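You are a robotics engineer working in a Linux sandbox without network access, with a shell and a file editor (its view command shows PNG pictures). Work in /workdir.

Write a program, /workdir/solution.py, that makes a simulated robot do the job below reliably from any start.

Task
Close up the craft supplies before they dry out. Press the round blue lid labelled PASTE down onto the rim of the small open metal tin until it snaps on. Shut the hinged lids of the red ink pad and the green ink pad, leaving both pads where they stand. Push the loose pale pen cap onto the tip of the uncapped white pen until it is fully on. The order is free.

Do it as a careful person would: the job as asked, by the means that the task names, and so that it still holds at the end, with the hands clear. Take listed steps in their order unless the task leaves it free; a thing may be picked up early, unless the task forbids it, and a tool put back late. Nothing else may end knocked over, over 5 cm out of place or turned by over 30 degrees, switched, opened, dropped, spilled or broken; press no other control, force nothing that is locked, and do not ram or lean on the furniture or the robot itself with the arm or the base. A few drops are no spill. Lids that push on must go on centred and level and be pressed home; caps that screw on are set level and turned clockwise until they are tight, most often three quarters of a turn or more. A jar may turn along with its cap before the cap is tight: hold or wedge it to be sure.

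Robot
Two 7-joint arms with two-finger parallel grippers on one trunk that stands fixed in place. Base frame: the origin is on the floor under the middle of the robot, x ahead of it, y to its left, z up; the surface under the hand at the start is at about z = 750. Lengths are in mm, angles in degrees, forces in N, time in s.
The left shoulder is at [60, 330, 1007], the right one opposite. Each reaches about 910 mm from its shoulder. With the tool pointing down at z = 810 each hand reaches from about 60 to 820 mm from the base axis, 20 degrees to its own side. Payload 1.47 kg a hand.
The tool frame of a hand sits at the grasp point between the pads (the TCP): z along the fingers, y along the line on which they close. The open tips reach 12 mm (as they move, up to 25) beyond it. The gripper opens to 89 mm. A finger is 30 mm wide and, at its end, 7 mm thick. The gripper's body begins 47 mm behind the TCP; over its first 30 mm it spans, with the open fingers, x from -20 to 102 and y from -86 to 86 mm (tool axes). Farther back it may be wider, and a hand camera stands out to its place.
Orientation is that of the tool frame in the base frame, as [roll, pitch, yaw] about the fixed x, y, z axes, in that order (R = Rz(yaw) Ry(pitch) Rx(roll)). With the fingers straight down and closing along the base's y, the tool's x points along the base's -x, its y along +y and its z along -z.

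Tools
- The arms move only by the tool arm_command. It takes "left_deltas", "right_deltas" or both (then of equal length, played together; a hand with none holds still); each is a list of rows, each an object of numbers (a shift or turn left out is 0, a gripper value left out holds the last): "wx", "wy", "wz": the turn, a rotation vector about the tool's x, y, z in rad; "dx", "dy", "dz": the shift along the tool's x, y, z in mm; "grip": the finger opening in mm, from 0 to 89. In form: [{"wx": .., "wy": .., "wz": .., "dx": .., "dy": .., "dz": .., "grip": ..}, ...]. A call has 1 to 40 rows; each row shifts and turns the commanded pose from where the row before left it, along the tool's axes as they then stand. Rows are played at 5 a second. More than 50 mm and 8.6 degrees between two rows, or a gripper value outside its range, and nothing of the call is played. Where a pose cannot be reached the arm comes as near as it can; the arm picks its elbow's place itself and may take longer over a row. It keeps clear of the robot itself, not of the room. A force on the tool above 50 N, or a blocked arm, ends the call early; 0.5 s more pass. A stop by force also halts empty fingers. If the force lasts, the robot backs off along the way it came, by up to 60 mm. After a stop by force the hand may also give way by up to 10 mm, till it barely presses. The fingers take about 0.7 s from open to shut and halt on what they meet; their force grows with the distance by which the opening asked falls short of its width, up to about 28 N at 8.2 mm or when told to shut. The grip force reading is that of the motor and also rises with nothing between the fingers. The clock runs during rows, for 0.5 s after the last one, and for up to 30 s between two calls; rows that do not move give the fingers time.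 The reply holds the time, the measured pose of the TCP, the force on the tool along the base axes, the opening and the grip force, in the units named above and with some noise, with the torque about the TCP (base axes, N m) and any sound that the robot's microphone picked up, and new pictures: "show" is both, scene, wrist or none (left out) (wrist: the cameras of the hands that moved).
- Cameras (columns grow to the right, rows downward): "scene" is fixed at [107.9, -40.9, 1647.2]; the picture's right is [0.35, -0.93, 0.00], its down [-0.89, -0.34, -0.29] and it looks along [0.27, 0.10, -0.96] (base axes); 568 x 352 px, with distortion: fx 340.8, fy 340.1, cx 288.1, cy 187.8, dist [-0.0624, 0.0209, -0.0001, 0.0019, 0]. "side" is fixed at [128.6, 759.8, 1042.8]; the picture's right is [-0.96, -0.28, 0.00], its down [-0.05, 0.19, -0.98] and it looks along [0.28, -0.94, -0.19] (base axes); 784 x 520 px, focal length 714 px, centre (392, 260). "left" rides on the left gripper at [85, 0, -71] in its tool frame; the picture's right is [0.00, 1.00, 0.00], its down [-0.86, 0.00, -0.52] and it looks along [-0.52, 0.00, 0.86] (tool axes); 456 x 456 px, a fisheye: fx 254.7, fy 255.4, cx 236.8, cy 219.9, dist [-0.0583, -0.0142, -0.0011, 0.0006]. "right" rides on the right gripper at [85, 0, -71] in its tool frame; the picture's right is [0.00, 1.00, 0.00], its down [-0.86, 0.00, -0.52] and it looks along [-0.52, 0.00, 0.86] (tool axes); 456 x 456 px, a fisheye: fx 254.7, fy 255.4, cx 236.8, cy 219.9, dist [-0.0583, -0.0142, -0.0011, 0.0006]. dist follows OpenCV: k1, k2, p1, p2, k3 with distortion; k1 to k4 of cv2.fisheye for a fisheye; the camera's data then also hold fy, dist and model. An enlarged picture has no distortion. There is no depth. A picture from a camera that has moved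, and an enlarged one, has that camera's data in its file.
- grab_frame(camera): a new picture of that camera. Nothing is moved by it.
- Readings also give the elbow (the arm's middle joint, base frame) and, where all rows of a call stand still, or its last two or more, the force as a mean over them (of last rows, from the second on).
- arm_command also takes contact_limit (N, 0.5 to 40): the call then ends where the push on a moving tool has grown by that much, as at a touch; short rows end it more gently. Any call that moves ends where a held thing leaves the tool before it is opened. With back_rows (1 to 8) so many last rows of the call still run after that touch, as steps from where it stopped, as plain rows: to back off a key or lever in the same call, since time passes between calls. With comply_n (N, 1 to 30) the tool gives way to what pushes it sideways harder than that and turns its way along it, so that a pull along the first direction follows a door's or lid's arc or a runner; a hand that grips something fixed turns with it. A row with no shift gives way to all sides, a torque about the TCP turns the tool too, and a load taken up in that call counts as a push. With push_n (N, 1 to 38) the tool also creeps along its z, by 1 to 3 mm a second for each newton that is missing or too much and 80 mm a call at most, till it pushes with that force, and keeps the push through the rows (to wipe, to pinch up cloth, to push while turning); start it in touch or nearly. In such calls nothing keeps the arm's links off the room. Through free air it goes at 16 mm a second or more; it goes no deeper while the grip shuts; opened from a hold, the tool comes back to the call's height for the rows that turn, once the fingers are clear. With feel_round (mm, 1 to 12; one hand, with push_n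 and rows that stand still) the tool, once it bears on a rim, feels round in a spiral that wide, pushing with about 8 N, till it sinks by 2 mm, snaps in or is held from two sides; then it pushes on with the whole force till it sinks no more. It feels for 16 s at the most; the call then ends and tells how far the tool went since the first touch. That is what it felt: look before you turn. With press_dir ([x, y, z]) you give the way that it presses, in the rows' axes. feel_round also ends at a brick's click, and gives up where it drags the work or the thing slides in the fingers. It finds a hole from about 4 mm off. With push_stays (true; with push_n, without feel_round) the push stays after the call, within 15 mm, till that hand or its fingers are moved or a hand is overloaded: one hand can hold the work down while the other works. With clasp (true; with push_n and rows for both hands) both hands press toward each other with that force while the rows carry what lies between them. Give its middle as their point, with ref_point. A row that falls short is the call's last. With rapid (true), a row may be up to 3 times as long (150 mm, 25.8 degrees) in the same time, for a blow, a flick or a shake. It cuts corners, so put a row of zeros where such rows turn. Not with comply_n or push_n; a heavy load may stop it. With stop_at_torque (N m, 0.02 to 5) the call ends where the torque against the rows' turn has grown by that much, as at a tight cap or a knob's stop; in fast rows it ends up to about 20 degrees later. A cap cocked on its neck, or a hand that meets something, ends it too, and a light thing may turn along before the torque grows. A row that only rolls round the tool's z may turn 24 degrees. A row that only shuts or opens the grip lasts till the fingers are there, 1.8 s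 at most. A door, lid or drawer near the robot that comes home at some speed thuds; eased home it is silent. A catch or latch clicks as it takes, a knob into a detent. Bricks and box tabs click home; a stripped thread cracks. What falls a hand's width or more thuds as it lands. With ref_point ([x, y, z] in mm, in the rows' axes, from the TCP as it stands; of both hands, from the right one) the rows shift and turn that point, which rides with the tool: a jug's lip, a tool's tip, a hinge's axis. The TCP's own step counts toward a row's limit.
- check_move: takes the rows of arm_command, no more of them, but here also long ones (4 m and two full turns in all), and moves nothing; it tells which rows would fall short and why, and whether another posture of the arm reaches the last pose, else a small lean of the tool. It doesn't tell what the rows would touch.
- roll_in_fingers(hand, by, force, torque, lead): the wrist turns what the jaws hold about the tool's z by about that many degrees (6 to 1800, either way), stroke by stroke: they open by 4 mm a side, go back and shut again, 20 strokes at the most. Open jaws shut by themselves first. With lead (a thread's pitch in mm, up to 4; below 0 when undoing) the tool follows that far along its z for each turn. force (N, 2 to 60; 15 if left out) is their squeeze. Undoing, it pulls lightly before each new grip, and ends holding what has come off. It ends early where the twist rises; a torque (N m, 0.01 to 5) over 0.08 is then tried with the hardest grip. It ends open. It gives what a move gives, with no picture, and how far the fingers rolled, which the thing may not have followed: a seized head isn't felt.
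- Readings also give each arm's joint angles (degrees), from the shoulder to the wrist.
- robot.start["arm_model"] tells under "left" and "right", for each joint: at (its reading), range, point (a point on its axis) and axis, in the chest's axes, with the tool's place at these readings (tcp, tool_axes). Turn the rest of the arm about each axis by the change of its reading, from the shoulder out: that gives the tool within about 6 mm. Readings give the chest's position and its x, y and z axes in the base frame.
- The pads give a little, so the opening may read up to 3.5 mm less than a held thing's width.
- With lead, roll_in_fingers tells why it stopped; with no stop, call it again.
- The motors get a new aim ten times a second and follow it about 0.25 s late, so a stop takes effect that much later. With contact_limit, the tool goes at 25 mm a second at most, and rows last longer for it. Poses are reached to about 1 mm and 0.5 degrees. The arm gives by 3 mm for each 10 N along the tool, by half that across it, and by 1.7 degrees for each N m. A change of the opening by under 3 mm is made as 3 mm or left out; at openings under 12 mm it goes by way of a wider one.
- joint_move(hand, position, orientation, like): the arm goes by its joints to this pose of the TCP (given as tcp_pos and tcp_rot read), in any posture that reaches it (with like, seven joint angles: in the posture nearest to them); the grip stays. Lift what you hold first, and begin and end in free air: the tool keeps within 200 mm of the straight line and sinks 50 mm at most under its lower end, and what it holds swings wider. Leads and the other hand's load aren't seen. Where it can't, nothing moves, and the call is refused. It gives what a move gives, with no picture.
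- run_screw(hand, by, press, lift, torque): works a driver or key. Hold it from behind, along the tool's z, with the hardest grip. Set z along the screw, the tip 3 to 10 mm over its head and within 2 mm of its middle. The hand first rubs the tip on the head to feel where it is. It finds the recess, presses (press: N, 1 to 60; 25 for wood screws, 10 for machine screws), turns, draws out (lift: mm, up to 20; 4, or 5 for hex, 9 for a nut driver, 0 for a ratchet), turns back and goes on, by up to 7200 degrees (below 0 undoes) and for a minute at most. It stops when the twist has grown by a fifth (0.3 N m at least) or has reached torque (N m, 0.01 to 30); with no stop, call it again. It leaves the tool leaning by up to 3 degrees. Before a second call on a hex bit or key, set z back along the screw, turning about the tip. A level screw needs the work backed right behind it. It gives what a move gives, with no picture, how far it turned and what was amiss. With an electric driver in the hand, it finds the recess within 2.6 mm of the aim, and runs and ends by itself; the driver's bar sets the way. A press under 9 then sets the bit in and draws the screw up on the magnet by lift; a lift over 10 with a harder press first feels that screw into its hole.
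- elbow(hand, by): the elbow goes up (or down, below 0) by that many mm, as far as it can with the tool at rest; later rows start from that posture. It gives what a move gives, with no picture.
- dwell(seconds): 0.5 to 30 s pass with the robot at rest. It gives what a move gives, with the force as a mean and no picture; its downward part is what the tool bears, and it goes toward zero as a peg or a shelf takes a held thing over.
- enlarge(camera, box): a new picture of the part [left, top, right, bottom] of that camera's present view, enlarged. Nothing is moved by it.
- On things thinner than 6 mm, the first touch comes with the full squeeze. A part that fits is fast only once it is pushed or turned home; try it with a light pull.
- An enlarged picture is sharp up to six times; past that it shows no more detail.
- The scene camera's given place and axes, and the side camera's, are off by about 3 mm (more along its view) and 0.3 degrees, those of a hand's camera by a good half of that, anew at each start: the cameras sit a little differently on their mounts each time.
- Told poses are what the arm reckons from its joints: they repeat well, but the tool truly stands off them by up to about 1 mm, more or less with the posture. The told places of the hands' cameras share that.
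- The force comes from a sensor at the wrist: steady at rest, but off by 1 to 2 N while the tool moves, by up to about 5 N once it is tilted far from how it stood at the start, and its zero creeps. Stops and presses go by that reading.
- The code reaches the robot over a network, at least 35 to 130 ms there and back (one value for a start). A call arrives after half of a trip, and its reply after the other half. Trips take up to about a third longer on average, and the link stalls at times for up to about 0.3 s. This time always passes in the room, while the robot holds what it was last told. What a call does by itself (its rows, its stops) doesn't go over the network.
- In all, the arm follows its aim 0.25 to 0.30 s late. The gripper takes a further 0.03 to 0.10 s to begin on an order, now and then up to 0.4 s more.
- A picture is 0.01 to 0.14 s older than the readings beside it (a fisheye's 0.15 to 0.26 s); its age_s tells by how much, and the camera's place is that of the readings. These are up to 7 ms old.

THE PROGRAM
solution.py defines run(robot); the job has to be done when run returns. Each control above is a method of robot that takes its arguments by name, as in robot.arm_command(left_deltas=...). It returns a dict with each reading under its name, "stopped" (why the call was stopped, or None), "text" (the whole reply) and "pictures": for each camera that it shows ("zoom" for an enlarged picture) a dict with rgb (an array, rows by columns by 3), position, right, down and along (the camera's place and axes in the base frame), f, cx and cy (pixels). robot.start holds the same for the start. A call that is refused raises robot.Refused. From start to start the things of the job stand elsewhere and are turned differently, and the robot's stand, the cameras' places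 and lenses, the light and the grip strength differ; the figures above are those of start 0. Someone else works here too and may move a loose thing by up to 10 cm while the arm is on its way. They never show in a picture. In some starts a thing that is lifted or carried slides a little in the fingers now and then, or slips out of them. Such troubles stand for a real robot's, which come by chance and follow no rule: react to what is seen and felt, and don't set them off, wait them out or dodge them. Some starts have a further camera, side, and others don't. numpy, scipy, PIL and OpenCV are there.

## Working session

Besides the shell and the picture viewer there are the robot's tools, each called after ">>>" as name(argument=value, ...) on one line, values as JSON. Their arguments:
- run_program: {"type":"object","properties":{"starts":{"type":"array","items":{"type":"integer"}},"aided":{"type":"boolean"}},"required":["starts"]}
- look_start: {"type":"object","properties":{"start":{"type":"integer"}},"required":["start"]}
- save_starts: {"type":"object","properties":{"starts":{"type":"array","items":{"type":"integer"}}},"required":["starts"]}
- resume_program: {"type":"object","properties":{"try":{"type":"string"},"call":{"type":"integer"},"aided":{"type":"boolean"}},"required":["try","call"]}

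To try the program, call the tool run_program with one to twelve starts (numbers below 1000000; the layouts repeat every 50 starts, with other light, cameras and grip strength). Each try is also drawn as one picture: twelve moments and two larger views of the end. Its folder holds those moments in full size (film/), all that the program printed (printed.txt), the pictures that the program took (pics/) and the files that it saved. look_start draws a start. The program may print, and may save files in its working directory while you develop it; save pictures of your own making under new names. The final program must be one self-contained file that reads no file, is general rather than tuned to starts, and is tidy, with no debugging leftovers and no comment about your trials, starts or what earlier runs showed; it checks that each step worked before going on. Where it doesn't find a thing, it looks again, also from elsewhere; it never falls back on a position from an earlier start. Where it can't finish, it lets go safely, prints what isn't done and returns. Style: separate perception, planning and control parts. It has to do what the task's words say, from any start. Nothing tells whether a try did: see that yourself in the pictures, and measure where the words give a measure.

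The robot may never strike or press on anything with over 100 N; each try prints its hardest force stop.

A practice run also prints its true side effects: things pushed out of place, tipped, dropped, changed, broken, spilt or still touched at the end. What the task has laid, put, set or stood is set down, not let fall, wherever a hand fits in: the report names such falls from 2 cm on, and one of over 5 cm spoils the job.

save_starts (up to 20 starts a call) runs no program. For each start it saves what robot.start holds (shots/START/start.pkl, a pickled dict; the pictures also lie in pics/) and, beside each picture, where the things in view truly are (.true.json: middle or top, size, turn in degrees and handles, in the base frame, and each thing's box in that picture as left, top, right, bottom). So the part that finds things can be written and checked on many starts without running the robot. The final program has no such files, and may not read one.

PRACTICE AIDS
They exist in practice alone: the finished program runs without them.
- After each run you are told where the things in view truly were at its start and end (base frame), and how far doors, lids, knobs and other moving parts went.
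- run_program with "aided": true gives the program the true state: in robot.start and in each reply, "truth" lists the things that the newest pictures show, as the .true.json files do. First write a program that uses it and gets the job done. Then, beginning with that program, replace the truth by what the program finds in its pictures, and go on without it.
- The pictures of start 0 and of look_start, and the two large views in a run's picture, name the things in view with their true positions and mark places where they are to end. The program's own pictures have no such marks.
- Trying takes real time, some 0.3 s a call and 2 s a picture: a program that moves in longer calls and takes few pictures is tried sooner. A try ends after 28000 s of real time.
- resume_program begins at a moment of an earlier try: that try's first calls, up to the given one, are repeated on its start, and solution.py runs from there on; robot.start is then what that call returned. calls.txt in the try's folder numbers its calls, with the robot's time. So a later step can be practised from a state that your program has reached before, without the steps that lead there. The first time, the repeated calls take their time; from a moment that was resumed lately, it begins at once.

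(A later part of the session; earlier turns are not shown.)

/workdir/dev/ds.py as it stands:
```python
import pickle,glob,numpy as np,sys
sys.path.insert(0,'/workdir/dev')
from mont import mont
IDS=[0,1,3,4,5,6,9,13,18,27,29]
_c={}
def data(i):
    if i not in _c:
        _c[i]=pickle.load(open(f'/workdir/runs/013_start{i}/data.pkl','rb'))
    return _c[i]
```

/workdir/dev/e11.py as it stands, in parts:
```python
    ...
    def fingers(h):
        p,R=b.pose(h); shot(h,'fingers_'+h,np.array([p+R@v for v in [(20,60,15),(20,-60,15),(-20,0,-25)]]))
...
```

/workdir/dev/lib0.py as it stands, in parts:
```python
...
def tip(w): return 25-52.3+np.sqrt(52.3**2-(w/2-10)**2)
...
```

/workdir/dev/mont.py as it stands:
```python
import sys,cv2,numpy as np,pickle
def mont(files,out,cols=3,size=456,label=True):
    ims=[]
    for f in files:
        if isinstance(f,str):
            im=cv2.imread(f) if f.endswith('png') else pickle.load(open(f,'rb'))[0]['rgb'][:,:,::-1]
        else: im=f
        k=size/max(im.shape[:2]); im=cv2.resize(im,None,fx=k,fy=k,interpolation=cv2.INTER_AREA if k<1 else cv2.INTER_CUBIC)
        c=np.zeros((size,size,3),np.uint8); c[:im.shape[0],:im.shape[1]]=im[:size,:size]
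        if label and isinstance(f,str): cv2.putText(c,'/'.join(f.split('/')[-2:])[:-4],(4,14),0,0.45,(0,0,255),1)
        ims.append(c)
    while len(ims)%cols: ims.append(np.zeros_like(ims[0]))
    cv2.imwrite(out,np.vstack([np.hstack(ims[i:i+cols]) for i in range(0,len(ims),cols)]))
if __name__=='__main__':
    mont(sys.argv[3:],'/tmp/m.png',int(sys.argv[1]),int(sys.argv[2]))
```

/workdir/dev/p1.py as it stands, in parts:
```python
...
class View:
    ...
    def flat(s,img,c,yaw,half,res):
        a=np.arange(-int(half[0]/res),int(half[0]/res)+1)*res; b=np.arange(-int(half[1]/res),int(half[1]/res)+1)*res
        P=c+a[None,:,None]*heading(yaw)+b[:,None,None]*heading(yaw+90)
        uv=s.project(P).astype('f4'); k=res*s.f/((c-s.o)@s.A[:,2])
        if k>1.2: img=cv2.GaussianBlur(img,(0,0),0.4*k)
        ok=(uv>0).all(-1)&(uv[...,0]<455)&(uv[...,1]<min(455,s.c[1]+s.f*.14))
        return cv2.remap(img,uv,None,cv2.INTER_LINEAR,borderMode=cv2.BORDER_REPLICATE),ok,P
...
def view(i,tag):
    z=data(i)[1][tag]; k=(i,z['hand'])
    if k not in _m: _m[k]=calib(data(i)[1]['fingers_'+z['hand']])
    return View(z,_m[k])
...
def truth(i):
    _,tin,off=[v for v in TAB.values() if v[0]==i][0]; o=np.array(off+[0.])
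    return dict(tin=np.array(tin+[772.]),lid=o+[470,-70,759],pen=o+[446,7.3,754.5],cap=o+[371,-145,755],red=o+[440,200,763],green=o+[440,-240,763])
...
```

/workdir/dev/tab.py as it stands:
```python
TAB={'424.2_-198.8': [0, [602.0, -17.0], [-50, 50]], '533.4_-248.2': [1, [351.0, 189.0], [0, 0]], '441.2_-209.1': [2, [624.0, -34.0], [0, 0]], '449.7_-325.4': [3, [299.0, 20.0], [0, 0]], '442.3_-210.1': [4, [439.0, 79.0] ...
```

View /tmp/m.png

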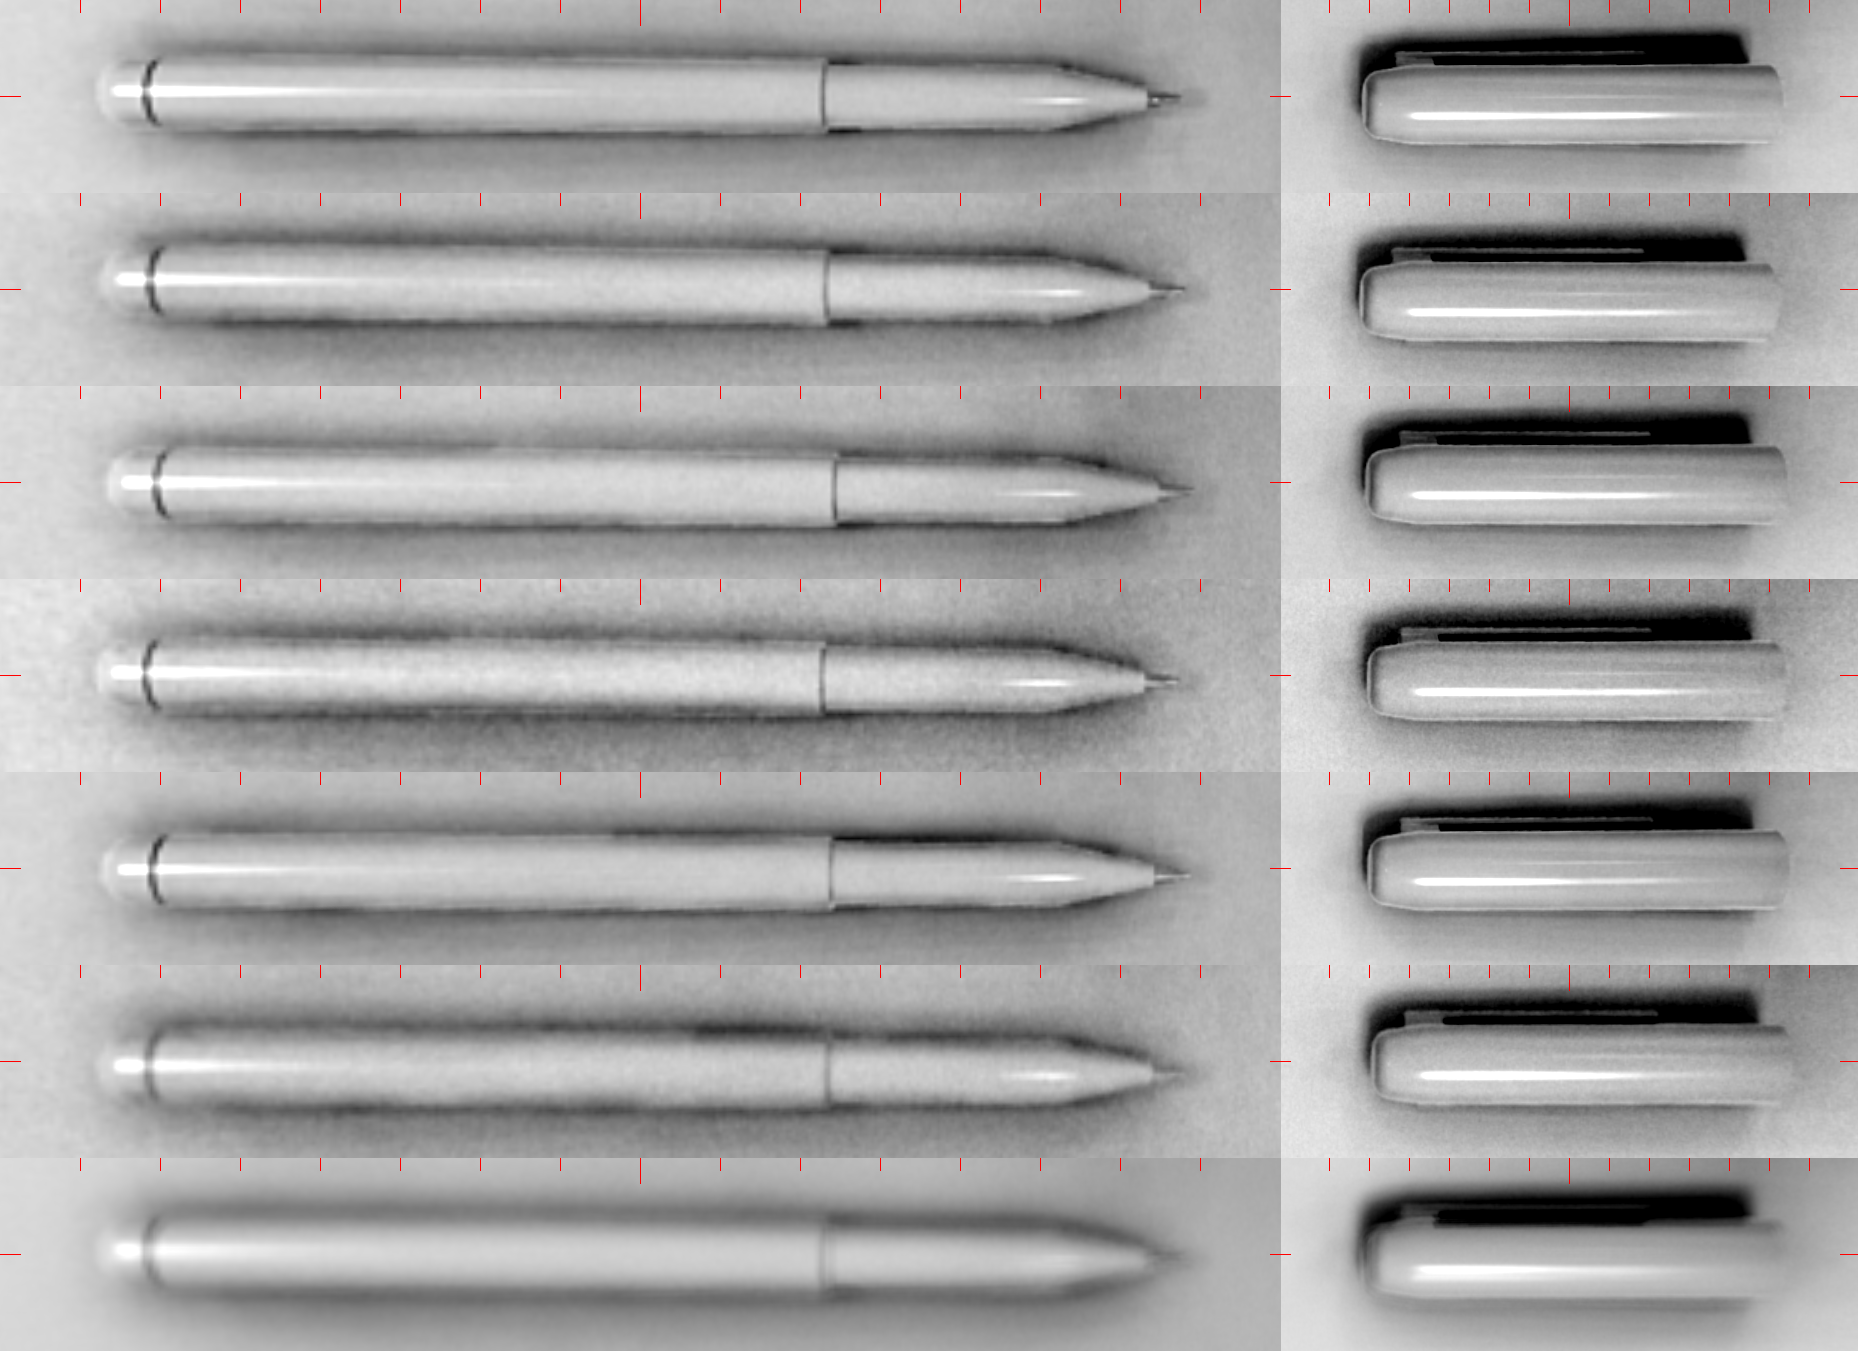

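```bash
cd /workdir; cat > dev/p2.py <<'E'
from p1 import *
PEN=[(-66.5,0),(-66.3,2),(-65,3.7),(-62,4.4),(23.5,4.4),(23.6,4),(51,4),(63.5,1.3),(63.6,0)]
CAP=[(-25,0),(-25,3.2),(-23.5,4.2),(-19,4.8),(25,4.8),(25.01,0)]
TIN=[(30*np.cos(a),30*np.sin(a)) for a in np.linspace(np.pi,0,40)]
def sdist(prof,res,margin):
    p=np.array(prof); poly=np.vstack([p,p[::-1]*[1,-1]]).astype('f4')
    n=((np.abs(p).max(0)+margin)/res).astype(int)
    return np.array([[-cv2.pointPolygonTest(poly,(float(a*res),float(b*res)),True) for a in range(-n[0],n[0]+1)] for b in range(-n[1],n[1]+1)],'f4')
def corr(im,k): return cv2.filter2D(im,-1,k,borderType=cv2.BORDER_REPLICATE)
def halo(prof,res,tau,margin,core):
    d=sdist(prof,res,margin); M=(d<margin).astype('f4')
    T=cv2.GaussianBlur(np.where(d>0,-np.exp(-d/tau),core).astype('f4'),(0,0),1/res)
    T=(T-(T*M).sum()/M.sum())*M; return T/np.sqrt((T*T).sum()),M,(d<4).astype('f4')
def ncc(patch,ok,T,M,B,res,floor):
    hp=patch-cv2.GaussianBlur(patch,(0,0),15/res); hp*=ok[...,None]
    g=hp.mean(2); e=(g*g+4*hp.var(2)); N=M.sum()
    var=corr(e,M)-corr(g,M)**2/N
    s=corr(g,T)/np.sqrt(np.maximum(var,0)+floor**2*N)
    return np.where(corr(ok.astype('f4'),B)>.9*B.sum(),s,-1)
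if __name__=='__main__':
    res=1.5
    K=dict(pen=(halo(PEN,res,3,12,.1),754.5,range(0,180,5)),cap=(halo(CAP,res,3,12,0),755,range(0,180,10)),tin=(halo(TIN,res,7,16,.2),772,[0]))
    for i in IDS:
        t0=time.time(); line=[]
        for kind,((T,M,B),z,yaws) in K.items():
            tr=truth(i)[kind]; good=[]; bad=(-1,None)
            for tag in ('s0','s1','s2','s3'):
                v=view(i,tag); c=np.r_[v.o[:2]+[100,0],z]; L=np.log(v.rgb); best=-1
                for yaw in yaws:
                    p,ok,P=v.flat(L,c,yaw,(300,300),res); s=ncc(p,ok,T,M,B,res,.02)
                    s[(P[...,0]>800)|(P[...,0]<200)|(np.abs(P[...,1])>400)]=-1
                    d=np.linalg.norm(P-tr,axis=-1)
                    if (d<8).any(): best=max(best,s[d<8].max())
                    s[d<{'pen':70,'cap':30,'tin':30}[kind]]=-1
                    if kind=='cap': s[np.linalg.norm(P-truth(i)['pen'],axis=-1)<70]=-1
                    k=np.unravel_index(s.argmax(),s.shape)
                    if s[k]>bad[0]: bad=(s[k],P[k][:2].round())
                good.append(best)
            line.append('%s %s bad %.2f %s'%(kind,np.array(good),*bad))
        print(i,' | '.join(line),'%.0fs'%(time.time()-t0))
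E
cd dev; python3 p2.py
```

```text
0 pen [0.61 0.59 0.59 0.62] bad 0.41 [540. 232.] | cap [ 0.63  0.41  0.71 -1.  ] bad 0.55 [635. 198.] | tin [0.63 0.82 0.55 0.83] bad 0.39 [407. 316.] 18s
1 pen [0.66 0.72 0.6  0.55] bad 0.50 [224. 375.] | cap [ 0.71  0.55  0.65 -1.  ] bad 0.55 [682. 149.] | tin [-1.   -1.    0.74  0.69] bad 0.38 [ 442. -235.] 16s
3 pen [0.66 0.73 0.54 0.56] bad 0.50 [ 371. -155.] | cap [ 0.7   0.49  0.71 -1.  ] bad 0.55 [685. 152.] | tin [ 0.7  -1.    0.63 -1.  ] bad 0.39 [ 443. -234.] 18s
4 pen [0.66 0.72 0.56 0.56] bad 0.52 [ 370. -155.] | cap [ 0.71  0.56  0.65 -1.  ] bad 0.54 [683. 150.] | tin [0.76 0.73 0.87 0.77] bad 0.40 [589. 220.] 19s
5 pen [0.65 0.67 0.49 0.54] bad 0.46 [540. 180.] | cap [ 0.69  0.42  0.64 -1.  ] bad 0.56 [636. 151.] | tin [-1.  -1.   0.6 -1. ] bad 0.39 [ 406. -304.] 17s
6 pen [0.68 0.74 0.51 0.51] bad 0.47 [378. -27.] | cap [ 0.72  0.49  0.18 -1.  ] bad 0.52 [684. 102.] | tin [-1.    0.75 -1.    0.76] bad 0.41 [ 443. -282.] 18s
9 pen [0.55 0.64 0.64 0.61] bad 0.47 [240. 386.] | cap [0.79 0.6  0.7  0.63] bad 0.46 [ 672. -118.] | tin [0.52 0.54 0.72 0.85] bad 0.42 [ 494. -186.] 18s
13 pen [0.74 0.76 0.51 0.5 ] bad 0.46 [ 560. -247.] | cap [ 0.62  0.39 -1.   -1.  ] bad 0.51 [632. 101.] | tin [ 0.7  -1.    0.68 -1.  ] bad 0.42 [ 407. -352.] 18s
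18 pen [0.71 0.74 0.5  0.47] bad 0.48 [376. -28.] | cap [ 0.69  0.52  0.22 -1.  ] bad 0.53 [684. 100.] | tin [-1.   -1.    0.61  0.67] bad 0.40 [ 443. -347.] 18s
27 pen [0.66 0.69 0.62 0.54] bad 0.45 [539. 181.] | cap [ 0.64  0.4   0.61 -1.  ] bad 0.55 [634. 150.] | tin [0.75 0.86 0.73 0.8 ] bad 0.40 [ 406. -304.] 18s
29 pen [0.67 0.71 0.5  0.5 ] bad 0.50 [226. 375.] | cap [ 0.72  0.52  0.24 -1.  ] bad 0.52 [684.  99.] | tin [0.59 0.57 0.74 0.74] bad 0.40 [ 441. -349.] 16s
```

```bash
cd /workdir; cat > src/a_head.py <<'E'
"""Close the paste tin, shut both ink pads and cap the pen.

Lengths are in mm, angles in degrees and forces in N, all in the base frame unless
said otherwise.  A hand's "yaw" is the heading from its camera toward its fingers.
"""
from dataclasses import dataclass, replace
from functools import lru_cache

import cv2
import numpy as np
from scipy import ndimage, optimize
from scipy.spatial.transform import Rotation

# The robot
TABLE = 750.0
SIDE = {"left": 1, "right": -1}
CAMERA_MOUNT = np.array([85.0, 0.0, -71.0])
CAMERA_AXES = np.array([[0, 1, 0], [-0.8559, 0, -0.5171], [-0.5171, 0, 0.8559]]).T
OPEN = 89.0

# The things
PADS = ("red pad", "green pad")
PAD_DEPTH, PAD_WIDTH, PAD_HINGE_HEIGHT, PAD_LID_THICKNESS = 60.0, 85.0, 9.0, 10.0
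TIN_RADIUS, TIN_HEIGHT = 30.0, 22.0
LID_RADIUS, LID_HEIGHT = 34.5, 9.0
PEN_HALF, CAP_HALF = 67.0, 25.0
CAP_CATCH, CAP_HOME = 16.0, 44.0        # overlap where the pen's neck enters, and at the snap

UP = np.array([0.0, 0.0, 1.0])


@dataclass(frozen=True)
class Place:
    """Where a thing was seen.

    The yaw points to a pad's hinge, the pen's tip or the cap's mouth.
    """
    centre: np.ndarray
    yaw: float = 0.0
    score: float = 0.0
    opening: float = 0.0                # pads: angle of the hinged lid
    normal: tuple = (0.0, 0.0, 1.0)     # tin lid: its axis
    overlap: float = 0.0                # pen: how far the cap is over its tip

    def along(self, distance):
        return self.centre + distance * heading(self.yaw)


def heading(yaw):
    return np.array([np.cos(np.radians(yaw)), np.sin(np.radians(yaw)), 0.0])


def bearing(vector):
    return float(np.degrees(np.arctan2(vector[1], vector[0])))


def wrap(angle):
    return (angle + 180.0) % 360.0 - 180.0


def at_height(point, z):
    return np.array([point[0], point[1], z], float)


def gap(a, b):
    """Distance between two points as seen from above."""
    return float(np.hypot(a[0] - b[0], a[1] - b[1]))


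def turn(*degrees):
    """Rotation matrix of a rotation vector."""
    return Rotation.from_rotvec(np.radians(degrees)).as_matrix()


def tool_down(yaw):
    return turn(0, 0, yaw) @ np.diag([-1.0, 1.0, -1.0])


def tip_reach(opening):
    """How far the finger tips stand beyond the TCP: they swing on links."""
    return np.sqrt(52.3 ** 2 - (opening / 2 - 10) ** 2) - 27.3

E
cat > src/b_perception.py <<'E'

# --------------------------------------------------------------------------------------
# Perception
# --------------------------------------------------------------------------------------

COLOUR = {"red pad": 0, "green pad": 1, "lid": 2}
SEEN_AT = {"red pad": 13.0, "green pad": 13.0, "lid": 7.0, "tin": TIN_HEIGHT,
           "pen": 4.5, "cap": 5.0}      # height of the outline over the table
PROFILE = {                             # half outlines: (along the axis, radius)
    "pen": ((-66.5, 0), (-66.3, 2), (-65, 3.7), (-62, 4.4), (23.5, 4.4), (23.6, 4), (51, 4),
            (63.5, 1.3), (63.6, 0)),
    "cap": ((-25, 0), (-25, 3.2), (-23.5, 4.2), (-19, 4.8), (25, 4.8), (25.1, 0)),
    "tin": tuple((29 * np.cos(a), 29 * np.sin(a)) for a in np.linspace(np.pi, 0, 60)),
}
FINGER_EDGES = (                        # silhouette of a finger; y counts from its pad
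    ((15, 3.5, 10.3), (15, 6.5, 10.3)), ((-10, 1.05, 12), (10, 1.05, 12)),
    ((-15, 0.35, -15), (-15, 0.35, 7)), ((15, 7.8, 9), (15, 7.8, 3)))


class View:
    """An enlarged picture of a hand camera, with the table's colour scaled to one."""

    def __init__(self, picture, position, axes, mount):
        rgb = picture["rgb"].astype(np.float32) + 4
        grey = rgb.mean(axis=2)
        self.rgb = rgb / np.median(rgb[grey >= np.median(grey)], axis=0)
        self.grey = self.rgb.mean(axis=2)
        self.origin = position + axes @ mount
        self.axes = axes @ CAMERA_AXES
        self.focal = picture["f"]
        self.middle = np.array([picture["cx"], picture["cy"]]) - 0.5
        self.finger_row = min(len(rgb) - 1, self.middle[1] + 0.14 * self.focal)

    def project(self, points):
        local = (points - self.origin) @ self.axes
        return self.middle + self.focal * local[..., :2] / np.maximum(local[..., 2:], 1.0)

    def tint(self, channel):
        """How much one colour channel outweighs the other two."""
        own, total = self.rgb[..., channel], self.rgb.sum(axis=2)
        return (3 * own - total) / (own + total)

    def from_above(self, image, points, step):
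        """Resample an image on a level grid; also tell where the table is in sight."""
        pixels = self.project(points).astype(np.float32)
        depth = max((points.mean(axis=(0, 1)) - self.origin) @ self.axes[:, 2], 50.0)
        blur = 0.4 * step * self.focal / depth
        if blur > 0.5:
            image = cv2.GaussianBlur(image, (0, 0), blur)
        seen = (pixels > 0).all(axis=2) & (pixels < (image.shape[1] - 1, self.finger_row)).all(axis=2)
        return cv2.remap(image, pixels, None, cv2.INTER_LINEAR,
                         borderMode=cv2.BORDER_REPLICATE), seen


def level_grid(centre, yaw, half_length, half_width, step):
    """Points of a level grid whose columns run along the yaw."""
    along, across = (step * np.arange(-int(h / step), int(h / step) + 1)
                     for h in (half_length, half_width))
    return centre + along[None, :, None] * heading(yaw) + across[:, None, None] * heading(yaw + 90)


def correlate(image, kernel):
    return cv2.filter2D(image.astype(np.float32), -1, kernel.astype(np.float32),
                        borderType=cv2.BORDER_CONSTANT)


def peak(values):
    return np.unravel_index(np.argmax(values), values.shape)


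def fit_edges(image, outline, guess, reaches):
    """Fit a model to the steps where the image falls across its outline.

    outline(parameters) gives pixels and their outward normals.  Returns the parameters
    and the share of the outline that lies on such a step.
    """
    for reach in reaches:
        pixels, normals = outline(guess)
        offsets = np.arange(-reach, reach + 0.1, 0.25)
        probes = pixels[:, None] + offsets[None, :, None] * normals[:, None]
        profiles = ndimage.map_coordinates(image, [probes[..., 1], probes[..., 0]],
                                           order=1, mode="nearest")
        falls = -4 * ndimage.gaussian_filter1d(profiles, 4, axis=1, order=1)
        edges = pixels + offsets[falls.argmax(axis=1), None] * normals
        fit = optimize.least_squares(lambda p: ((outline(p)[0] - edges) * normals).sum(axis=1),
                                     guess, loss="cauchy", f_scale=max(0.7, reach / 5))
        guess = fit.x
    return guess, float(np.mean((np.abs(fit.fun) < 1.5) & (falls.max(axis=1) > 0.025)))


def normals_of(pixels, ahead):
    tangents = ahead - pixels
    return tangents[:, ::-1] * (1, -1) / np.linalg.norm(tangents, axis=1, keepdims=True)


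def fit_camera_mount(view, opening):
    """The camera's true place on the hand, from a view given in tool axes; or None."""
    points, ahead = [], []
    for side in (-1, 1):
        for start, end in np.array(FINGER_EDGES, float):
            start, end = ((corner + (0, opening / 2, 0)) * (1, side, 1) for corner in (start, end))
            points.append(np.linspace(start, end, 8))
            ahead.append(points[-1] + 0.02 * side * (end - start))
    points, ahead = np.vstack(points), np.vstack(ahead)

    def outline(shift):
        pixels = view.project(points - shift)
        return pixels, normals_of(pixels, view.project(ahead - shift))

    shift, share = fit_edges(-view.grey, outline, np.zeros(3), (14, 6, 3))
    return CAMERA_MOUNT + shift if share > 0.75 and np.linalg.norm(shift) < 9 else None


@lru_cache(maxsize=None)
def outline_distance(profile, step, margin):
    """Signed distance from a thing's outline, on a grid around it."""
    half = np.array(profile)
    polygon = np.vstack([half, half[::-1] * (1, -1)]).astype(np.float32)
    grid = level_grid(np.zeros(3), 0, *(np.abs(half).max(axis=0) + margin), step)
    return np.array([[-cv2.pointPolygonTest(polygon, (x, y), True) for x, y, _ in row]
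                     for row in grid.tolist()], np.float32)


def turned(kernel, yaw):
    size = int(np.hypot(*kernel.shape)) | 1
    middle = (np.array(kernel.shape[::-1]) - 1) / 2
    matrix = cv2.getRotationMatrix2D(tuple(middle), -yaw, 1)
    matrix[:, 2] += size // 2 - middle
    return cv2.warpAffine(kernel.astype(np.float32), matrix, (size, size))


def pale_likeness(view, name, grid, step):
    """Pale things on the pale table show by the shade around them."""
    logs, seen = view.from_above(np.log(view.rgb), grid, step)
    detail = (logs - cv2.GaussianBlur(logs, (0, 0), 15 / step)) * seen[..., None]
    shade = detail.mean(axis=2)
    energy = shade ** 2 + 4 * detail.var(axis=2)
    fade, margin, yaws = {"tin": (7, 16, [0]), "pen": (3, 12, range(0, 180, 4)),
                          "cap": (3, 12, range(0, 180, 10))}[name]
    distance = outline_distance(PROFILE[name], step, margin)
    support = distance < margin
    model = cv2.GaussianBlur(np.where(distance > 0, -np.exp(-distance / fade), np.float32(0.1)),
                             (0, 0), 1 / step)
    model = (model - model[support].mean()) * support
    model /= np.linalg.norm(model)
    maps = []
    for yaw in yaws:
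        spread = correlate(energy + 0.02 ** 2 + 0.05 * ~seen, turned(support, yaw))
        maps.append(correlate(shade, turned(model, yaw)) / np.sqrt(np.maximum(spread, 1e-3)))
    return np.max(maps, axis=0) * seen, np.array(yaws)[np.argmax(maps, axis=0)]


def coloured_likeness(view, name, grid, step):
    """The lid and the pads show as patches of one colour with none of it around."""
    tint, seen = view.from_above(view.tint(COLOUR[name]), grid, step)
    radius = np.linalg.norm(level_grid(np.zeros(3), 0, 64, 64, step), axis=2)
    inner, outer = ((radius > 24) & (radius < 33), (radius > 42) & (radius < 50)) if name == "lid" \
        else (radius < 30, (radius > 54) & (radius < 64))
    likeness = correlate((tint > 0.2) & seen, inner / inner.sum() - outer / outer.sum())
    return likeness * seen, np.zeros(seen.shape)


def spot(view, name, around, half):
    """The likeliest places of a thing within a square, best first."""
    step = 1.5
    grid = level_grid(at_height(around, TABLE + SEEN_AT[name]), 0, half + 80, half + 80, step)
    likeness, yaws = (coloured_likeness if name in COLOUR else pale_likeness)(view, name, grid, step)
    likeness[np.abs(grid - around)[..., :2].max(axis=2) > half] = 0
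    places = []
    while len(places) < 3 and likeness.max() > 0.3:
        best = peak(likeness)
        places.append(Place(grid[best], float(yaws[best]), float(likeness[best])))
        likeness[np.linalg.norm(grid - grid[best], axis=2) < 40] = 0
    return places


def match_outline(view, profile, guess, yaws, slack):
    """Slide and turn the outline of a pale thing onto the fine edges of a close view."""
    step = 0.25
    distance = outline_distance(profile, step, 1.0)
    weight = np.exp(-(distance / 0.3) ** 2)
    outward = np.dstack(np.gradient(distance, step))
    model = (-outward * weight[..., None] / weight.sum()).astype(np.float32)
    half_length, half_width = np.array(distance.shape[::-1]) // 2 * step + slack
    logs, best = np.log(view.grey), None
    for yaw in yaws:
        grid = level_grid(guess.centre, yaw, half_length, half_width, step)
        image, seen = view.from_above(logs, grid, step)
        fine = cv2.GaussianBlur(image, (0, 0), 0.3 / step) - 0.6 * cv2.GaussianBlur(image, (0, 0), 1.2 / step)
        slope = np.dstack(np.gradient(fine, step)) * seen[..., None]
        slope /= np.sqrt((slope ** 2).sum(axis=2, keepdims=True) + 0.04 ** 2)
        scores = cv2.matchTemplate(slope.astype(np.float32), model, cv2.TM_CCORR)
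        row, column = peak(scores)
        if best is None or scores[row, column] > best.score:
            best = Place(grid[row + len(model) // 2, column + model.shape[1] // 2],
                         float(wrap(yaw)), float(scores[row, column]))
    return best

E
cat > dev/h.py <<'E'
import sys,time; sys.path.insert(0,'/workdir/dev')
from ds import *
import glob
for f in sorted(glob.glob('/workdir/src/[a-c]_*.py')): exec(compile(open(f).read(),f,'exec'))
np.set_printoptions(precision=2,suppress=True,linewidth=200)
_m={}
def mount(i,h):
    if (i,h) not in _m:
        z=data(i)[1]['fingers_'+h]; _m[i,h]=fit_camera_mount(View(z,np.zeros(3),np.eye(3),CAMERA_MOUNT),z['w'])
    return _m[i,h]
def view(i,tag):
    z=data(i)[1][tag]; return View(z,*z['tcp'],mount(i,z['hand']))
exec(open('/workdir/dev/tab.py').read())
def truth(i):
    _,tin,off=[v for v in TAB.values() if v[0]==i][0]; o=np.array(off+[0.])
    return {'tin':np.array(tin+[772.]),'lid':o+[470,-70,759],'pen':o+[446,7.3,754.5],'cap':o+[371,-145,755],'red pad':o+[440,200,763],'green pad':o+[440,-240,763]}
E
cat > /tmp/a.py <<'E'
exec(open('/workdir/dev/h.py').read())
for i in IDS:
    t0=time.time(); T=truth(i); s=''
    for n,y in (('pen',-12),('cap',90),('tin',0)):
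        v=view(i,n); g=spot(v,n,T[n],50)[0]
        ys=np.arange(-4,4.1,.5) if n=='pen' else np.arange(-8,8.1,1) if n=='cap' else np.array([0])
        y0=g.yaw if abs(wrap(g.yaw-y))<90 else g.yaw+180
        a=match_outline(v,PROFILE[n],g,y0+ys,7); b=match_outline(v,PROFILE[n],g,y0+180+ys,7)
        s+='%s c%.2f %s f%.2f/%.2f %s %.1f | '%(n,g.score,(g.centre-T[n])[:2].round(),a.score,b.score,(a.centre-T[n])[:2],wrap(a.yaw-y))
    print(i,s,'%.1fs'%(time.time()-t0),mount(i,'left'),mount(i,'right'))
E
python3 /tmp/a.py
```

```text
0 pen c0.73 [-8.  2.] f0.74/0.53 [-1.43  0.01] 0.5 | cap c0.57 [-2.  0.] f0.71/0.74 [-1. -1.] 0.0 | tin c0.81 [ 0. -2.] f0.75/0.75 [-0.5  -0.75] 0.0 |  1.5s [ 87.05  -2.35 -73.41] [ 85.19   2.4  -70.36]
1 pen c0.73 [-8.  2.] f0.78/0.57 [-0.74 -0.39] 0.5 | cap c0.60 [-2.  0.] f0.73/0.75 [-1.5  -1.25] 0.0 | tin c0.65 [-2.  0.] f0.63/0.63 [-0.25 -0.25] 0.0 |  1.3s [ 84.31  -0.46 -72.31] [ 87.47  -0.34 -73.04]
3 pen c0.73 [-3.  2.] f0.71/0.51 [-0.11  0.66] 0.5 | cap c0.57 [-2.  0.] f0.73/0.75 [-0.25 -0.5 ] 0.0 | tin c0.59 [0. 0.] f0.74/0.74 [-0.75  0.25] 0.0 |  1.3s [ 83.77  -0.59 -70.01] [ 85.03  -0.14 -70.06]
4 pen c0.76 [-6.  2.] f0.68/0.50 [-1.35  0.55] 0.5 | cap c0.60 [-2.  2.] f0.71/0.75 [-0.75 -0.25] 0.0 | tin c0.85 [0. 0.] f0.70/0.70 [-1.   -0.25] 0.0 |  1.3s [ 85.76  -1.03 -69.8 ] [ 85.85  -0.83 -72.12]
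5 pen c0.76 [-3.  2.] f0.79/0.57 [-0.65  0.51] 0.5 | cap c0.57 [0. 2.] f0.74/0.76 [-0.25 -0.25] 0.0 | tin c0.52 [0. 0.] f0.53/0.53 [-0.75  0.25] 0.0 |  1.4s [ 83.56   0.73 -71.94] [ 86.07   0.55 -72.9 ]
6 pen c0.76 [-8.  3.] f0.77/0.60 [-0.99  1.16] 0.5 | cap c0.59 [-2.  2.] f0.71/0.74 [-0.5   0.25] 0.0 | tin c0.77 [0. 0.] f0.85/0.85 [0.  0.5] 0.0 |  1.3s [ 84.8    0.63 -69.01] [ 83.71  -0.96 -70.39]
9 pen c0.74 [-8.  3.] f0.71/0.54 [-0.74  1.11] 0.5 | cap c0.60 [-2.  2.] f0.72/0.74 [-0.5   0.25] 0.0 | tin c0.83 [-2.  0.] f0.69/0.69 [-1.25 -0.5 ] 0.0 |  1.4s [ 86.08   0.13 -75.75] [ 84.8   -0.75 -70.45]
13 pen c0.71 [-3.  2.] f0.72/0.53 [-0.79  1.07] 1.0 | cap c0.57 [-2.  2.] f0.69/0.70 [-0.5  0. ] 0.0 | tin c0.69 [2. 0.] f0.73/0.73 [-0.25 -0.5 ] 0.0 |  1.1s [ 83.94  -0.32 -68.59] [ 84.21  -1.41 -69.64]
18 pen c0.75 [-8.  2.] f0.76/0.53 [-1.43  0.01] 0.5 | cap c0.59 [-2.  2.] f0.71/0.74 [-1.25 -0.5 ] 0.0 | tin c0.52 [0. 2.] f0.67/0.67 [-0.5   0.25] 0.0 |  1.1s [ 86.05   0.92 -73.12] [ 85.78  -0.35 -69.24]
27 pen c0.74 [-10.   2.] f0.68/0.51 [-3.69 -0.14] 0.5 | cap c0.56 [-3.  0.] f0.73/0.71 [-1.75 -1.  ] 0.0 | tin c0.81 [-2. -2.] f0.52/0.52 [ 0.   -1.75] 0.0 |  1.1s [ 85.75  -0.33 -71.28] [ 83.29   1.35 -69.46]
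29 pen c0.73 [-8.  2.] f0.70/0.52 [-0.74 -0.39] 0.5 | cap c0.59 [-2.  0.] f0.75/0.77 [-0.5  -1.25] 0.0 | tin c0.70 [0. 0.] f0.68/0.68 [-0.25  0.25] 0.0 |  1.1s [ 85.04   0.54 -71.13] [ 82.81  -0.33 -68.7 ]
```

```bash
cd /workdir; cat >> src/b_perception.py <<'E'

def capped_profile(overlap):
    """Half outline of the pen with its cap so far over the tip."""
    mouth = PEN_HALF - overlap
    pen = [point for point in PROFILE["pen"] if point[0] < mouth - 1]
    cap = [(mouth + CAP_HALF - along, radius) for along, radius in PROFILE["cap"][-2::-1]]
    return tuple(pen + [(mouth - 0.1, pen[-1][1])] + cap)


def measure_pen(view, guess, capped_yaw=None):
    """The bare pen or, given the way it last pointed, the pen with or without its cap."""
    near = np.arange(-4, 4.1, 1)
    found = match_outline(view, PROFILE["pen"], guess, guess.yaw + np.r_[near, near + 180], 16)
    yaw = found.yaw
    if capped_yaw is not None:
        yaw += 180 * (abs(wrap(yaw - capped_yaw)) > 90)
        for overlap in np.arange(CAP_HOME, 7, -3):
            capped = match_outline(view, capped_profile(overlap), guess, yaw + near[3:6], 32)
            if capped.score > found.score:
                found = replace(capped, overlap=overlap)
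    profile = capped_profile(found.overlap) if found.overlap else PROFILE["pen"]
    fine = match_outline(view, profile, found, found.yaw + near / 5, 2)
    return replace(fine, overlap=found.overlap) if fine.score > 0.5 else None


def measure_cap(view, guess):
    """The cap; which end is its mouth shows by the dark bore in the end that faces the camera."""
    away = guess.yaw + 180 * (heading(guess.yaw) @ (guess.centre - view.origin) < 0)
    near = np.arange(-9, 9.1, 1)
    found = match_outline(view, PROFILE["cap"], guess, away + near, 8)
    face = np.array([(0, 0), (2, 0), (-2, 0), (0, 2), (0, -2)]) @ [heading(found.yaw + 90), UP]
    ends = np.array([found.along(-CAP_HALF + shift) + face for shift in np.arange(-3, 3.1, 0.5)])
    pixels = view.project(ends)
    darkest = ndimage.map_coordinates(view.grey, [pixels[..., 1], pixels[..., 0]], order=1,
                                      mode="nearest").mean(axis=1).min()
    if darkest < 0.5:
        found = replace(found, yaw=wrap(found.yaw + 180))
    found = replace(found, opening=darkest)
    return found if found.score > 0.5 else None


def circle(count=90):
    angles = np.linspace(0, 2 * np.pi, count, endpoint=False)
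    return np.stack([np.cos(angles), np.sin(angles), 0 * angles], axis=1)


def measure_tin(view, guess):
    """The tin, by the thin rim at which its even paste ends."""
    ring = circle()
    inside = view.project(guess.centre + 18 * ring).round().astype(int).clip(0, len(view.grey) - 1)
    paste = np.median(view.grey[inside[:, 1], inside[:, 0]])
    image = -np.minimum(np.abs(np.log(view.grey / paste)), 0.25) * 2

    def outline(shift):
        pixels = view.project(guess.centre + (*shift[:2], 0) + (28.8 + shift[2]) * ring)
        return pixels, normals_of(pixels, np.roll(pixels, 1, axis=0))

    guess = match_outline(view, PROFILE["tin"], guess, [0], 6)
    shift, share = fit_edges(image, outline, np.zeros(3), (5, 3))
    return Place(guess.centre + (*shift[:2], 0), 0.0, share, opening=shift[2])


def measure_lid(view, guess):
    """The middle of the lid's top and its axis, wherever it is, from its blue silhouette."""
    ring = circle()
    wall_seen = ((view.origin - guess.centre - LID_RADIUS * ring) * ring).sum(axis=1) > 0
    edge = np.where(wall_seen[:, None], LID_RADIUS * ring - LID_HEIGHT * UP,
                    (LID_RADIUS - 0.2) * ring - 0.9 * UP)
    ahead = edge + 0.1 * np.cross(ring, UP)

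    def outline(pose):
        tilt = turn(*pose[3:], 0).T if len(pose) > 3 else np.eye(3)
        pixels = view.project(pose[:3] + edge @ tilt)
        return pixels, normals_of(pixels, view.project(pose[:3] + ahead @ tilt))

    blue = view.tint(COLOUR["lid"])
    pose, _ = fit_edges(blue, outline, guess.centre, (45, 20))
    pose, share = fit_edges(blue, outline, np.r_[pose, 0, 0], (20, 8, 3))
    return Place(pose[:3], 0.0, share, normal=turn(*pose[3:], 0)[:, 2]) if share > 0.6 else None


def box_corners(low, high):
    return np.array([(x, y, z) for x in (low[0], high[0]) for y in (low[1], high[1])
                     for z in (low[2], high[2])], float)


def draw_pad(view, pose, shape):
    """Paint a pad as the view would show it at half size: 1 is its dark case, 2 its colour."""
    x, y, yaw, opening = pose
    depth, width = PAD_DEPTH / 2, PAD_WIDTH / 2
    hinge = np.array([depth, 0, PAD_HINGE_HEIGHT])
    swing, spin = turn(0, opening, 0), turn(0, 0, yaw)
    lid = box_corners((-PAD_DEPTH, -width, 0), (0, width, PAD_LID_THICKNESS))
    label = box_corners((3 - PAD_DEPTH, 3 - width, PAD_LID_THICKNESS), (-3, width - 3, PAD_LID_THICKNESS))
    parts = [(box_corners((-depth, -width, 0), (depth, width, PAD_HINGE_HEIGHT)), 1),
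             (box_corners((-26, -38, PAD_HINGE_HEIGHT), (26, 38, SEEN_AT["red pad"])), 2),
             (hinge + lid @ swing.T, 1)]
    if ((view.origin - (x, y, TABLE)) @ spin - hinge) @ swing[:, 2] > PAD_LID_THICKNESS:
        parts.append((hinge + label @ swing.T, 2))
    canvas = np.zeros(shape, np.uint8)
    for corners, paint in parts:
        pixels = (view.project(corners @ spin.T + (x, y, TABLE)) - 0.5) / 2
        cv2.fillConvexPoly(canvas, cv2.convexHull((pixels * 16).astype(np.int32)), paint, shift=4)
    return canvas


def measure_pad(view, name, guess):
    """A pad's place and the angle of its lid, by painting a pad over the picture."""
    coloured = np.clip((view.tint(COLOUR[name]) - 0.1) / 0.15, 0, 1)
    dark = np.clip((0.55 - view.grey) / 0.15, 0, 1)
    worth = np.dstack([0 * dark, 2 * dark * (1 - coloured) - 1, 2 * coloured - 1])
    worth[int(view.finger_row):] = 0
    worth = cv2.resize(worth, None, fx=0.5, fy=0.5, interpolation=cv2.INTER_AREA)

    def gain(pose):
        canvas = draw_pad(view, pose, worth.shape[:2])
        return worth[canvas == 1, 1].sum() + worth[canvas == 2, 2].sum()

    def climb(pose, sizes):
        best = gain(pose)
        for size in sizes:
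            moves = np.vstack([np.diag([1.0, 1, 1, 3]), -np.diag([1.0, 1, 1, 3])]) * size
            while True:
                tries = [np.r_[p[:3], np.clip(p[3], 0, 130)] for p in pose + moves]
                gains = [gain(p) for p in tries]
                if max(gains) <= best:
                    break
                pose, best = tries[int(np.argmax(gains))], max(gains)
        return best, pose

    rough = [climb(np.array([*guess.centre[:2], yaw, opening]), (6,))
             for yaw in range(0, 360, 45) for opening in (0, 90)]
    rough.sort(key=lambda fit: -fit[0])
    best, pose = max((climb(pose, (3, 1, 0.4)) for _, pose in rough[:4]), key=lambda fit: fit[0])
    share = best / max(np.count_nonzero(draw_pad(view, pose, worth.shape[:2])), 1)
    return Place(at_height(pose, TABLE), wrap(pose[2]), share, opening=pose[3]) if share > 0.55 else None

E
cat > /tmp/a.py <<'E'
exec(open('/workdir/dev/h.py').read())
ims=[]
for i in IDS:
    t0=time.time(); T=truth(i); s=''
    v=view(i,'tin'); a=measure_tin(v,spot(v,'tin',T['tin'],50)[0]); s+='tin %s %.2f r%.2f | '%((a.centre-T['tin'])[:2],a.score,a.opening)
    for tag in ('lid','lid2'):
        v=view(i,tag); g=spot(v,'lid',T['lid'],50)[0]; a=measure_lid(v,g); s+='lid c%.2f %s %.2f %s | '%(g.score,a.centre-T['lid'],a.score,np.degrees(a.normal[:2]).round(1))
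    for n in PADS:
        v=view(i,n.split()[0]); g=spot(v,n,T[n],50)[0]; a=measure_pad(v,n,g); s+='pad c%.2f %s y%.1f o%.0f %.2f | '%(g.score,(a.centre-T[n])[:2],a.yaw,a.opening,a.score)
        c=cv2.resize(draw_pad(v,[*a.centre[:2],a.yaw,a.opening],(228,228)),None,fx=2,fy=2,interpolation=0); im=(255*(v.rgb/1.3).clip(0,1)**.7).astype('u1')[:,:,::-1].copy()
        im[cv2.morphologyEx(c,cv2.MORPH_GRADIENT,np.ones((2,2)))>0]=(0,255,255); ims.append(im)
    v=view(i,'cap'); a=measure_cap(v,spot(v,'cap',T['cap'],50)[0]); s+='cap dark %.2f'%a.opening
    print(i,s,'%.1fs'%(time.time()-t0))
mont(ims[:10],'/tmp/m.png',5,380)
E
python3 /tmp/a.py
```

```text
0 tin [ 0.17 -0.61] 0.88 r-0.09 | lid c0.94 [ 1.26 -0.82 -2.95] 0.97 [ 1.2 -0.4] | lid c1.00 [ 1.35 -0.04 -3.86] 1.00 [ 0.6 -0.4] | pad c0.92 [ 2.  -0.3] y1.0 o90 0.80 | pad c0.86 [2.1 0. ] y-0.6 o90 0.71 | cap dark 0.68 1.9s
1 tin [-0.52 -0.31] 0.98 r-0.09 | lid c0.98 [-0.12 -0.76 -3.37] 1.00 [-1.2 -0.2] | lid c1.00 [ 0.12 -0.44 -2.48] 1.00 [-0.6  0.1] | pad c0.90 [ 1.9 -0.1] y0.0 o90 0.80 | pad c0.86 [2.5 0. ] y0.0 o89 0.72 | cap dark 0.70 1.7sTraceback (most recent call last):
  File "/tmp/a.py", line 9, in <module>
    v=view(i,n.split()[0]); g=spot(v,n,T[n],50)[0]; a=measure_pad(v,n,g); s+='pad c%.2f %s y%.1f o%.0f %.2f | '%(g.score,(a.centre-T[n])[:2],a.yaw,a.opening,a.score)
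                                                                                                                          ^^^^^^^^
AttributeError: 'NoneType' object has no attribute 'centre'
```

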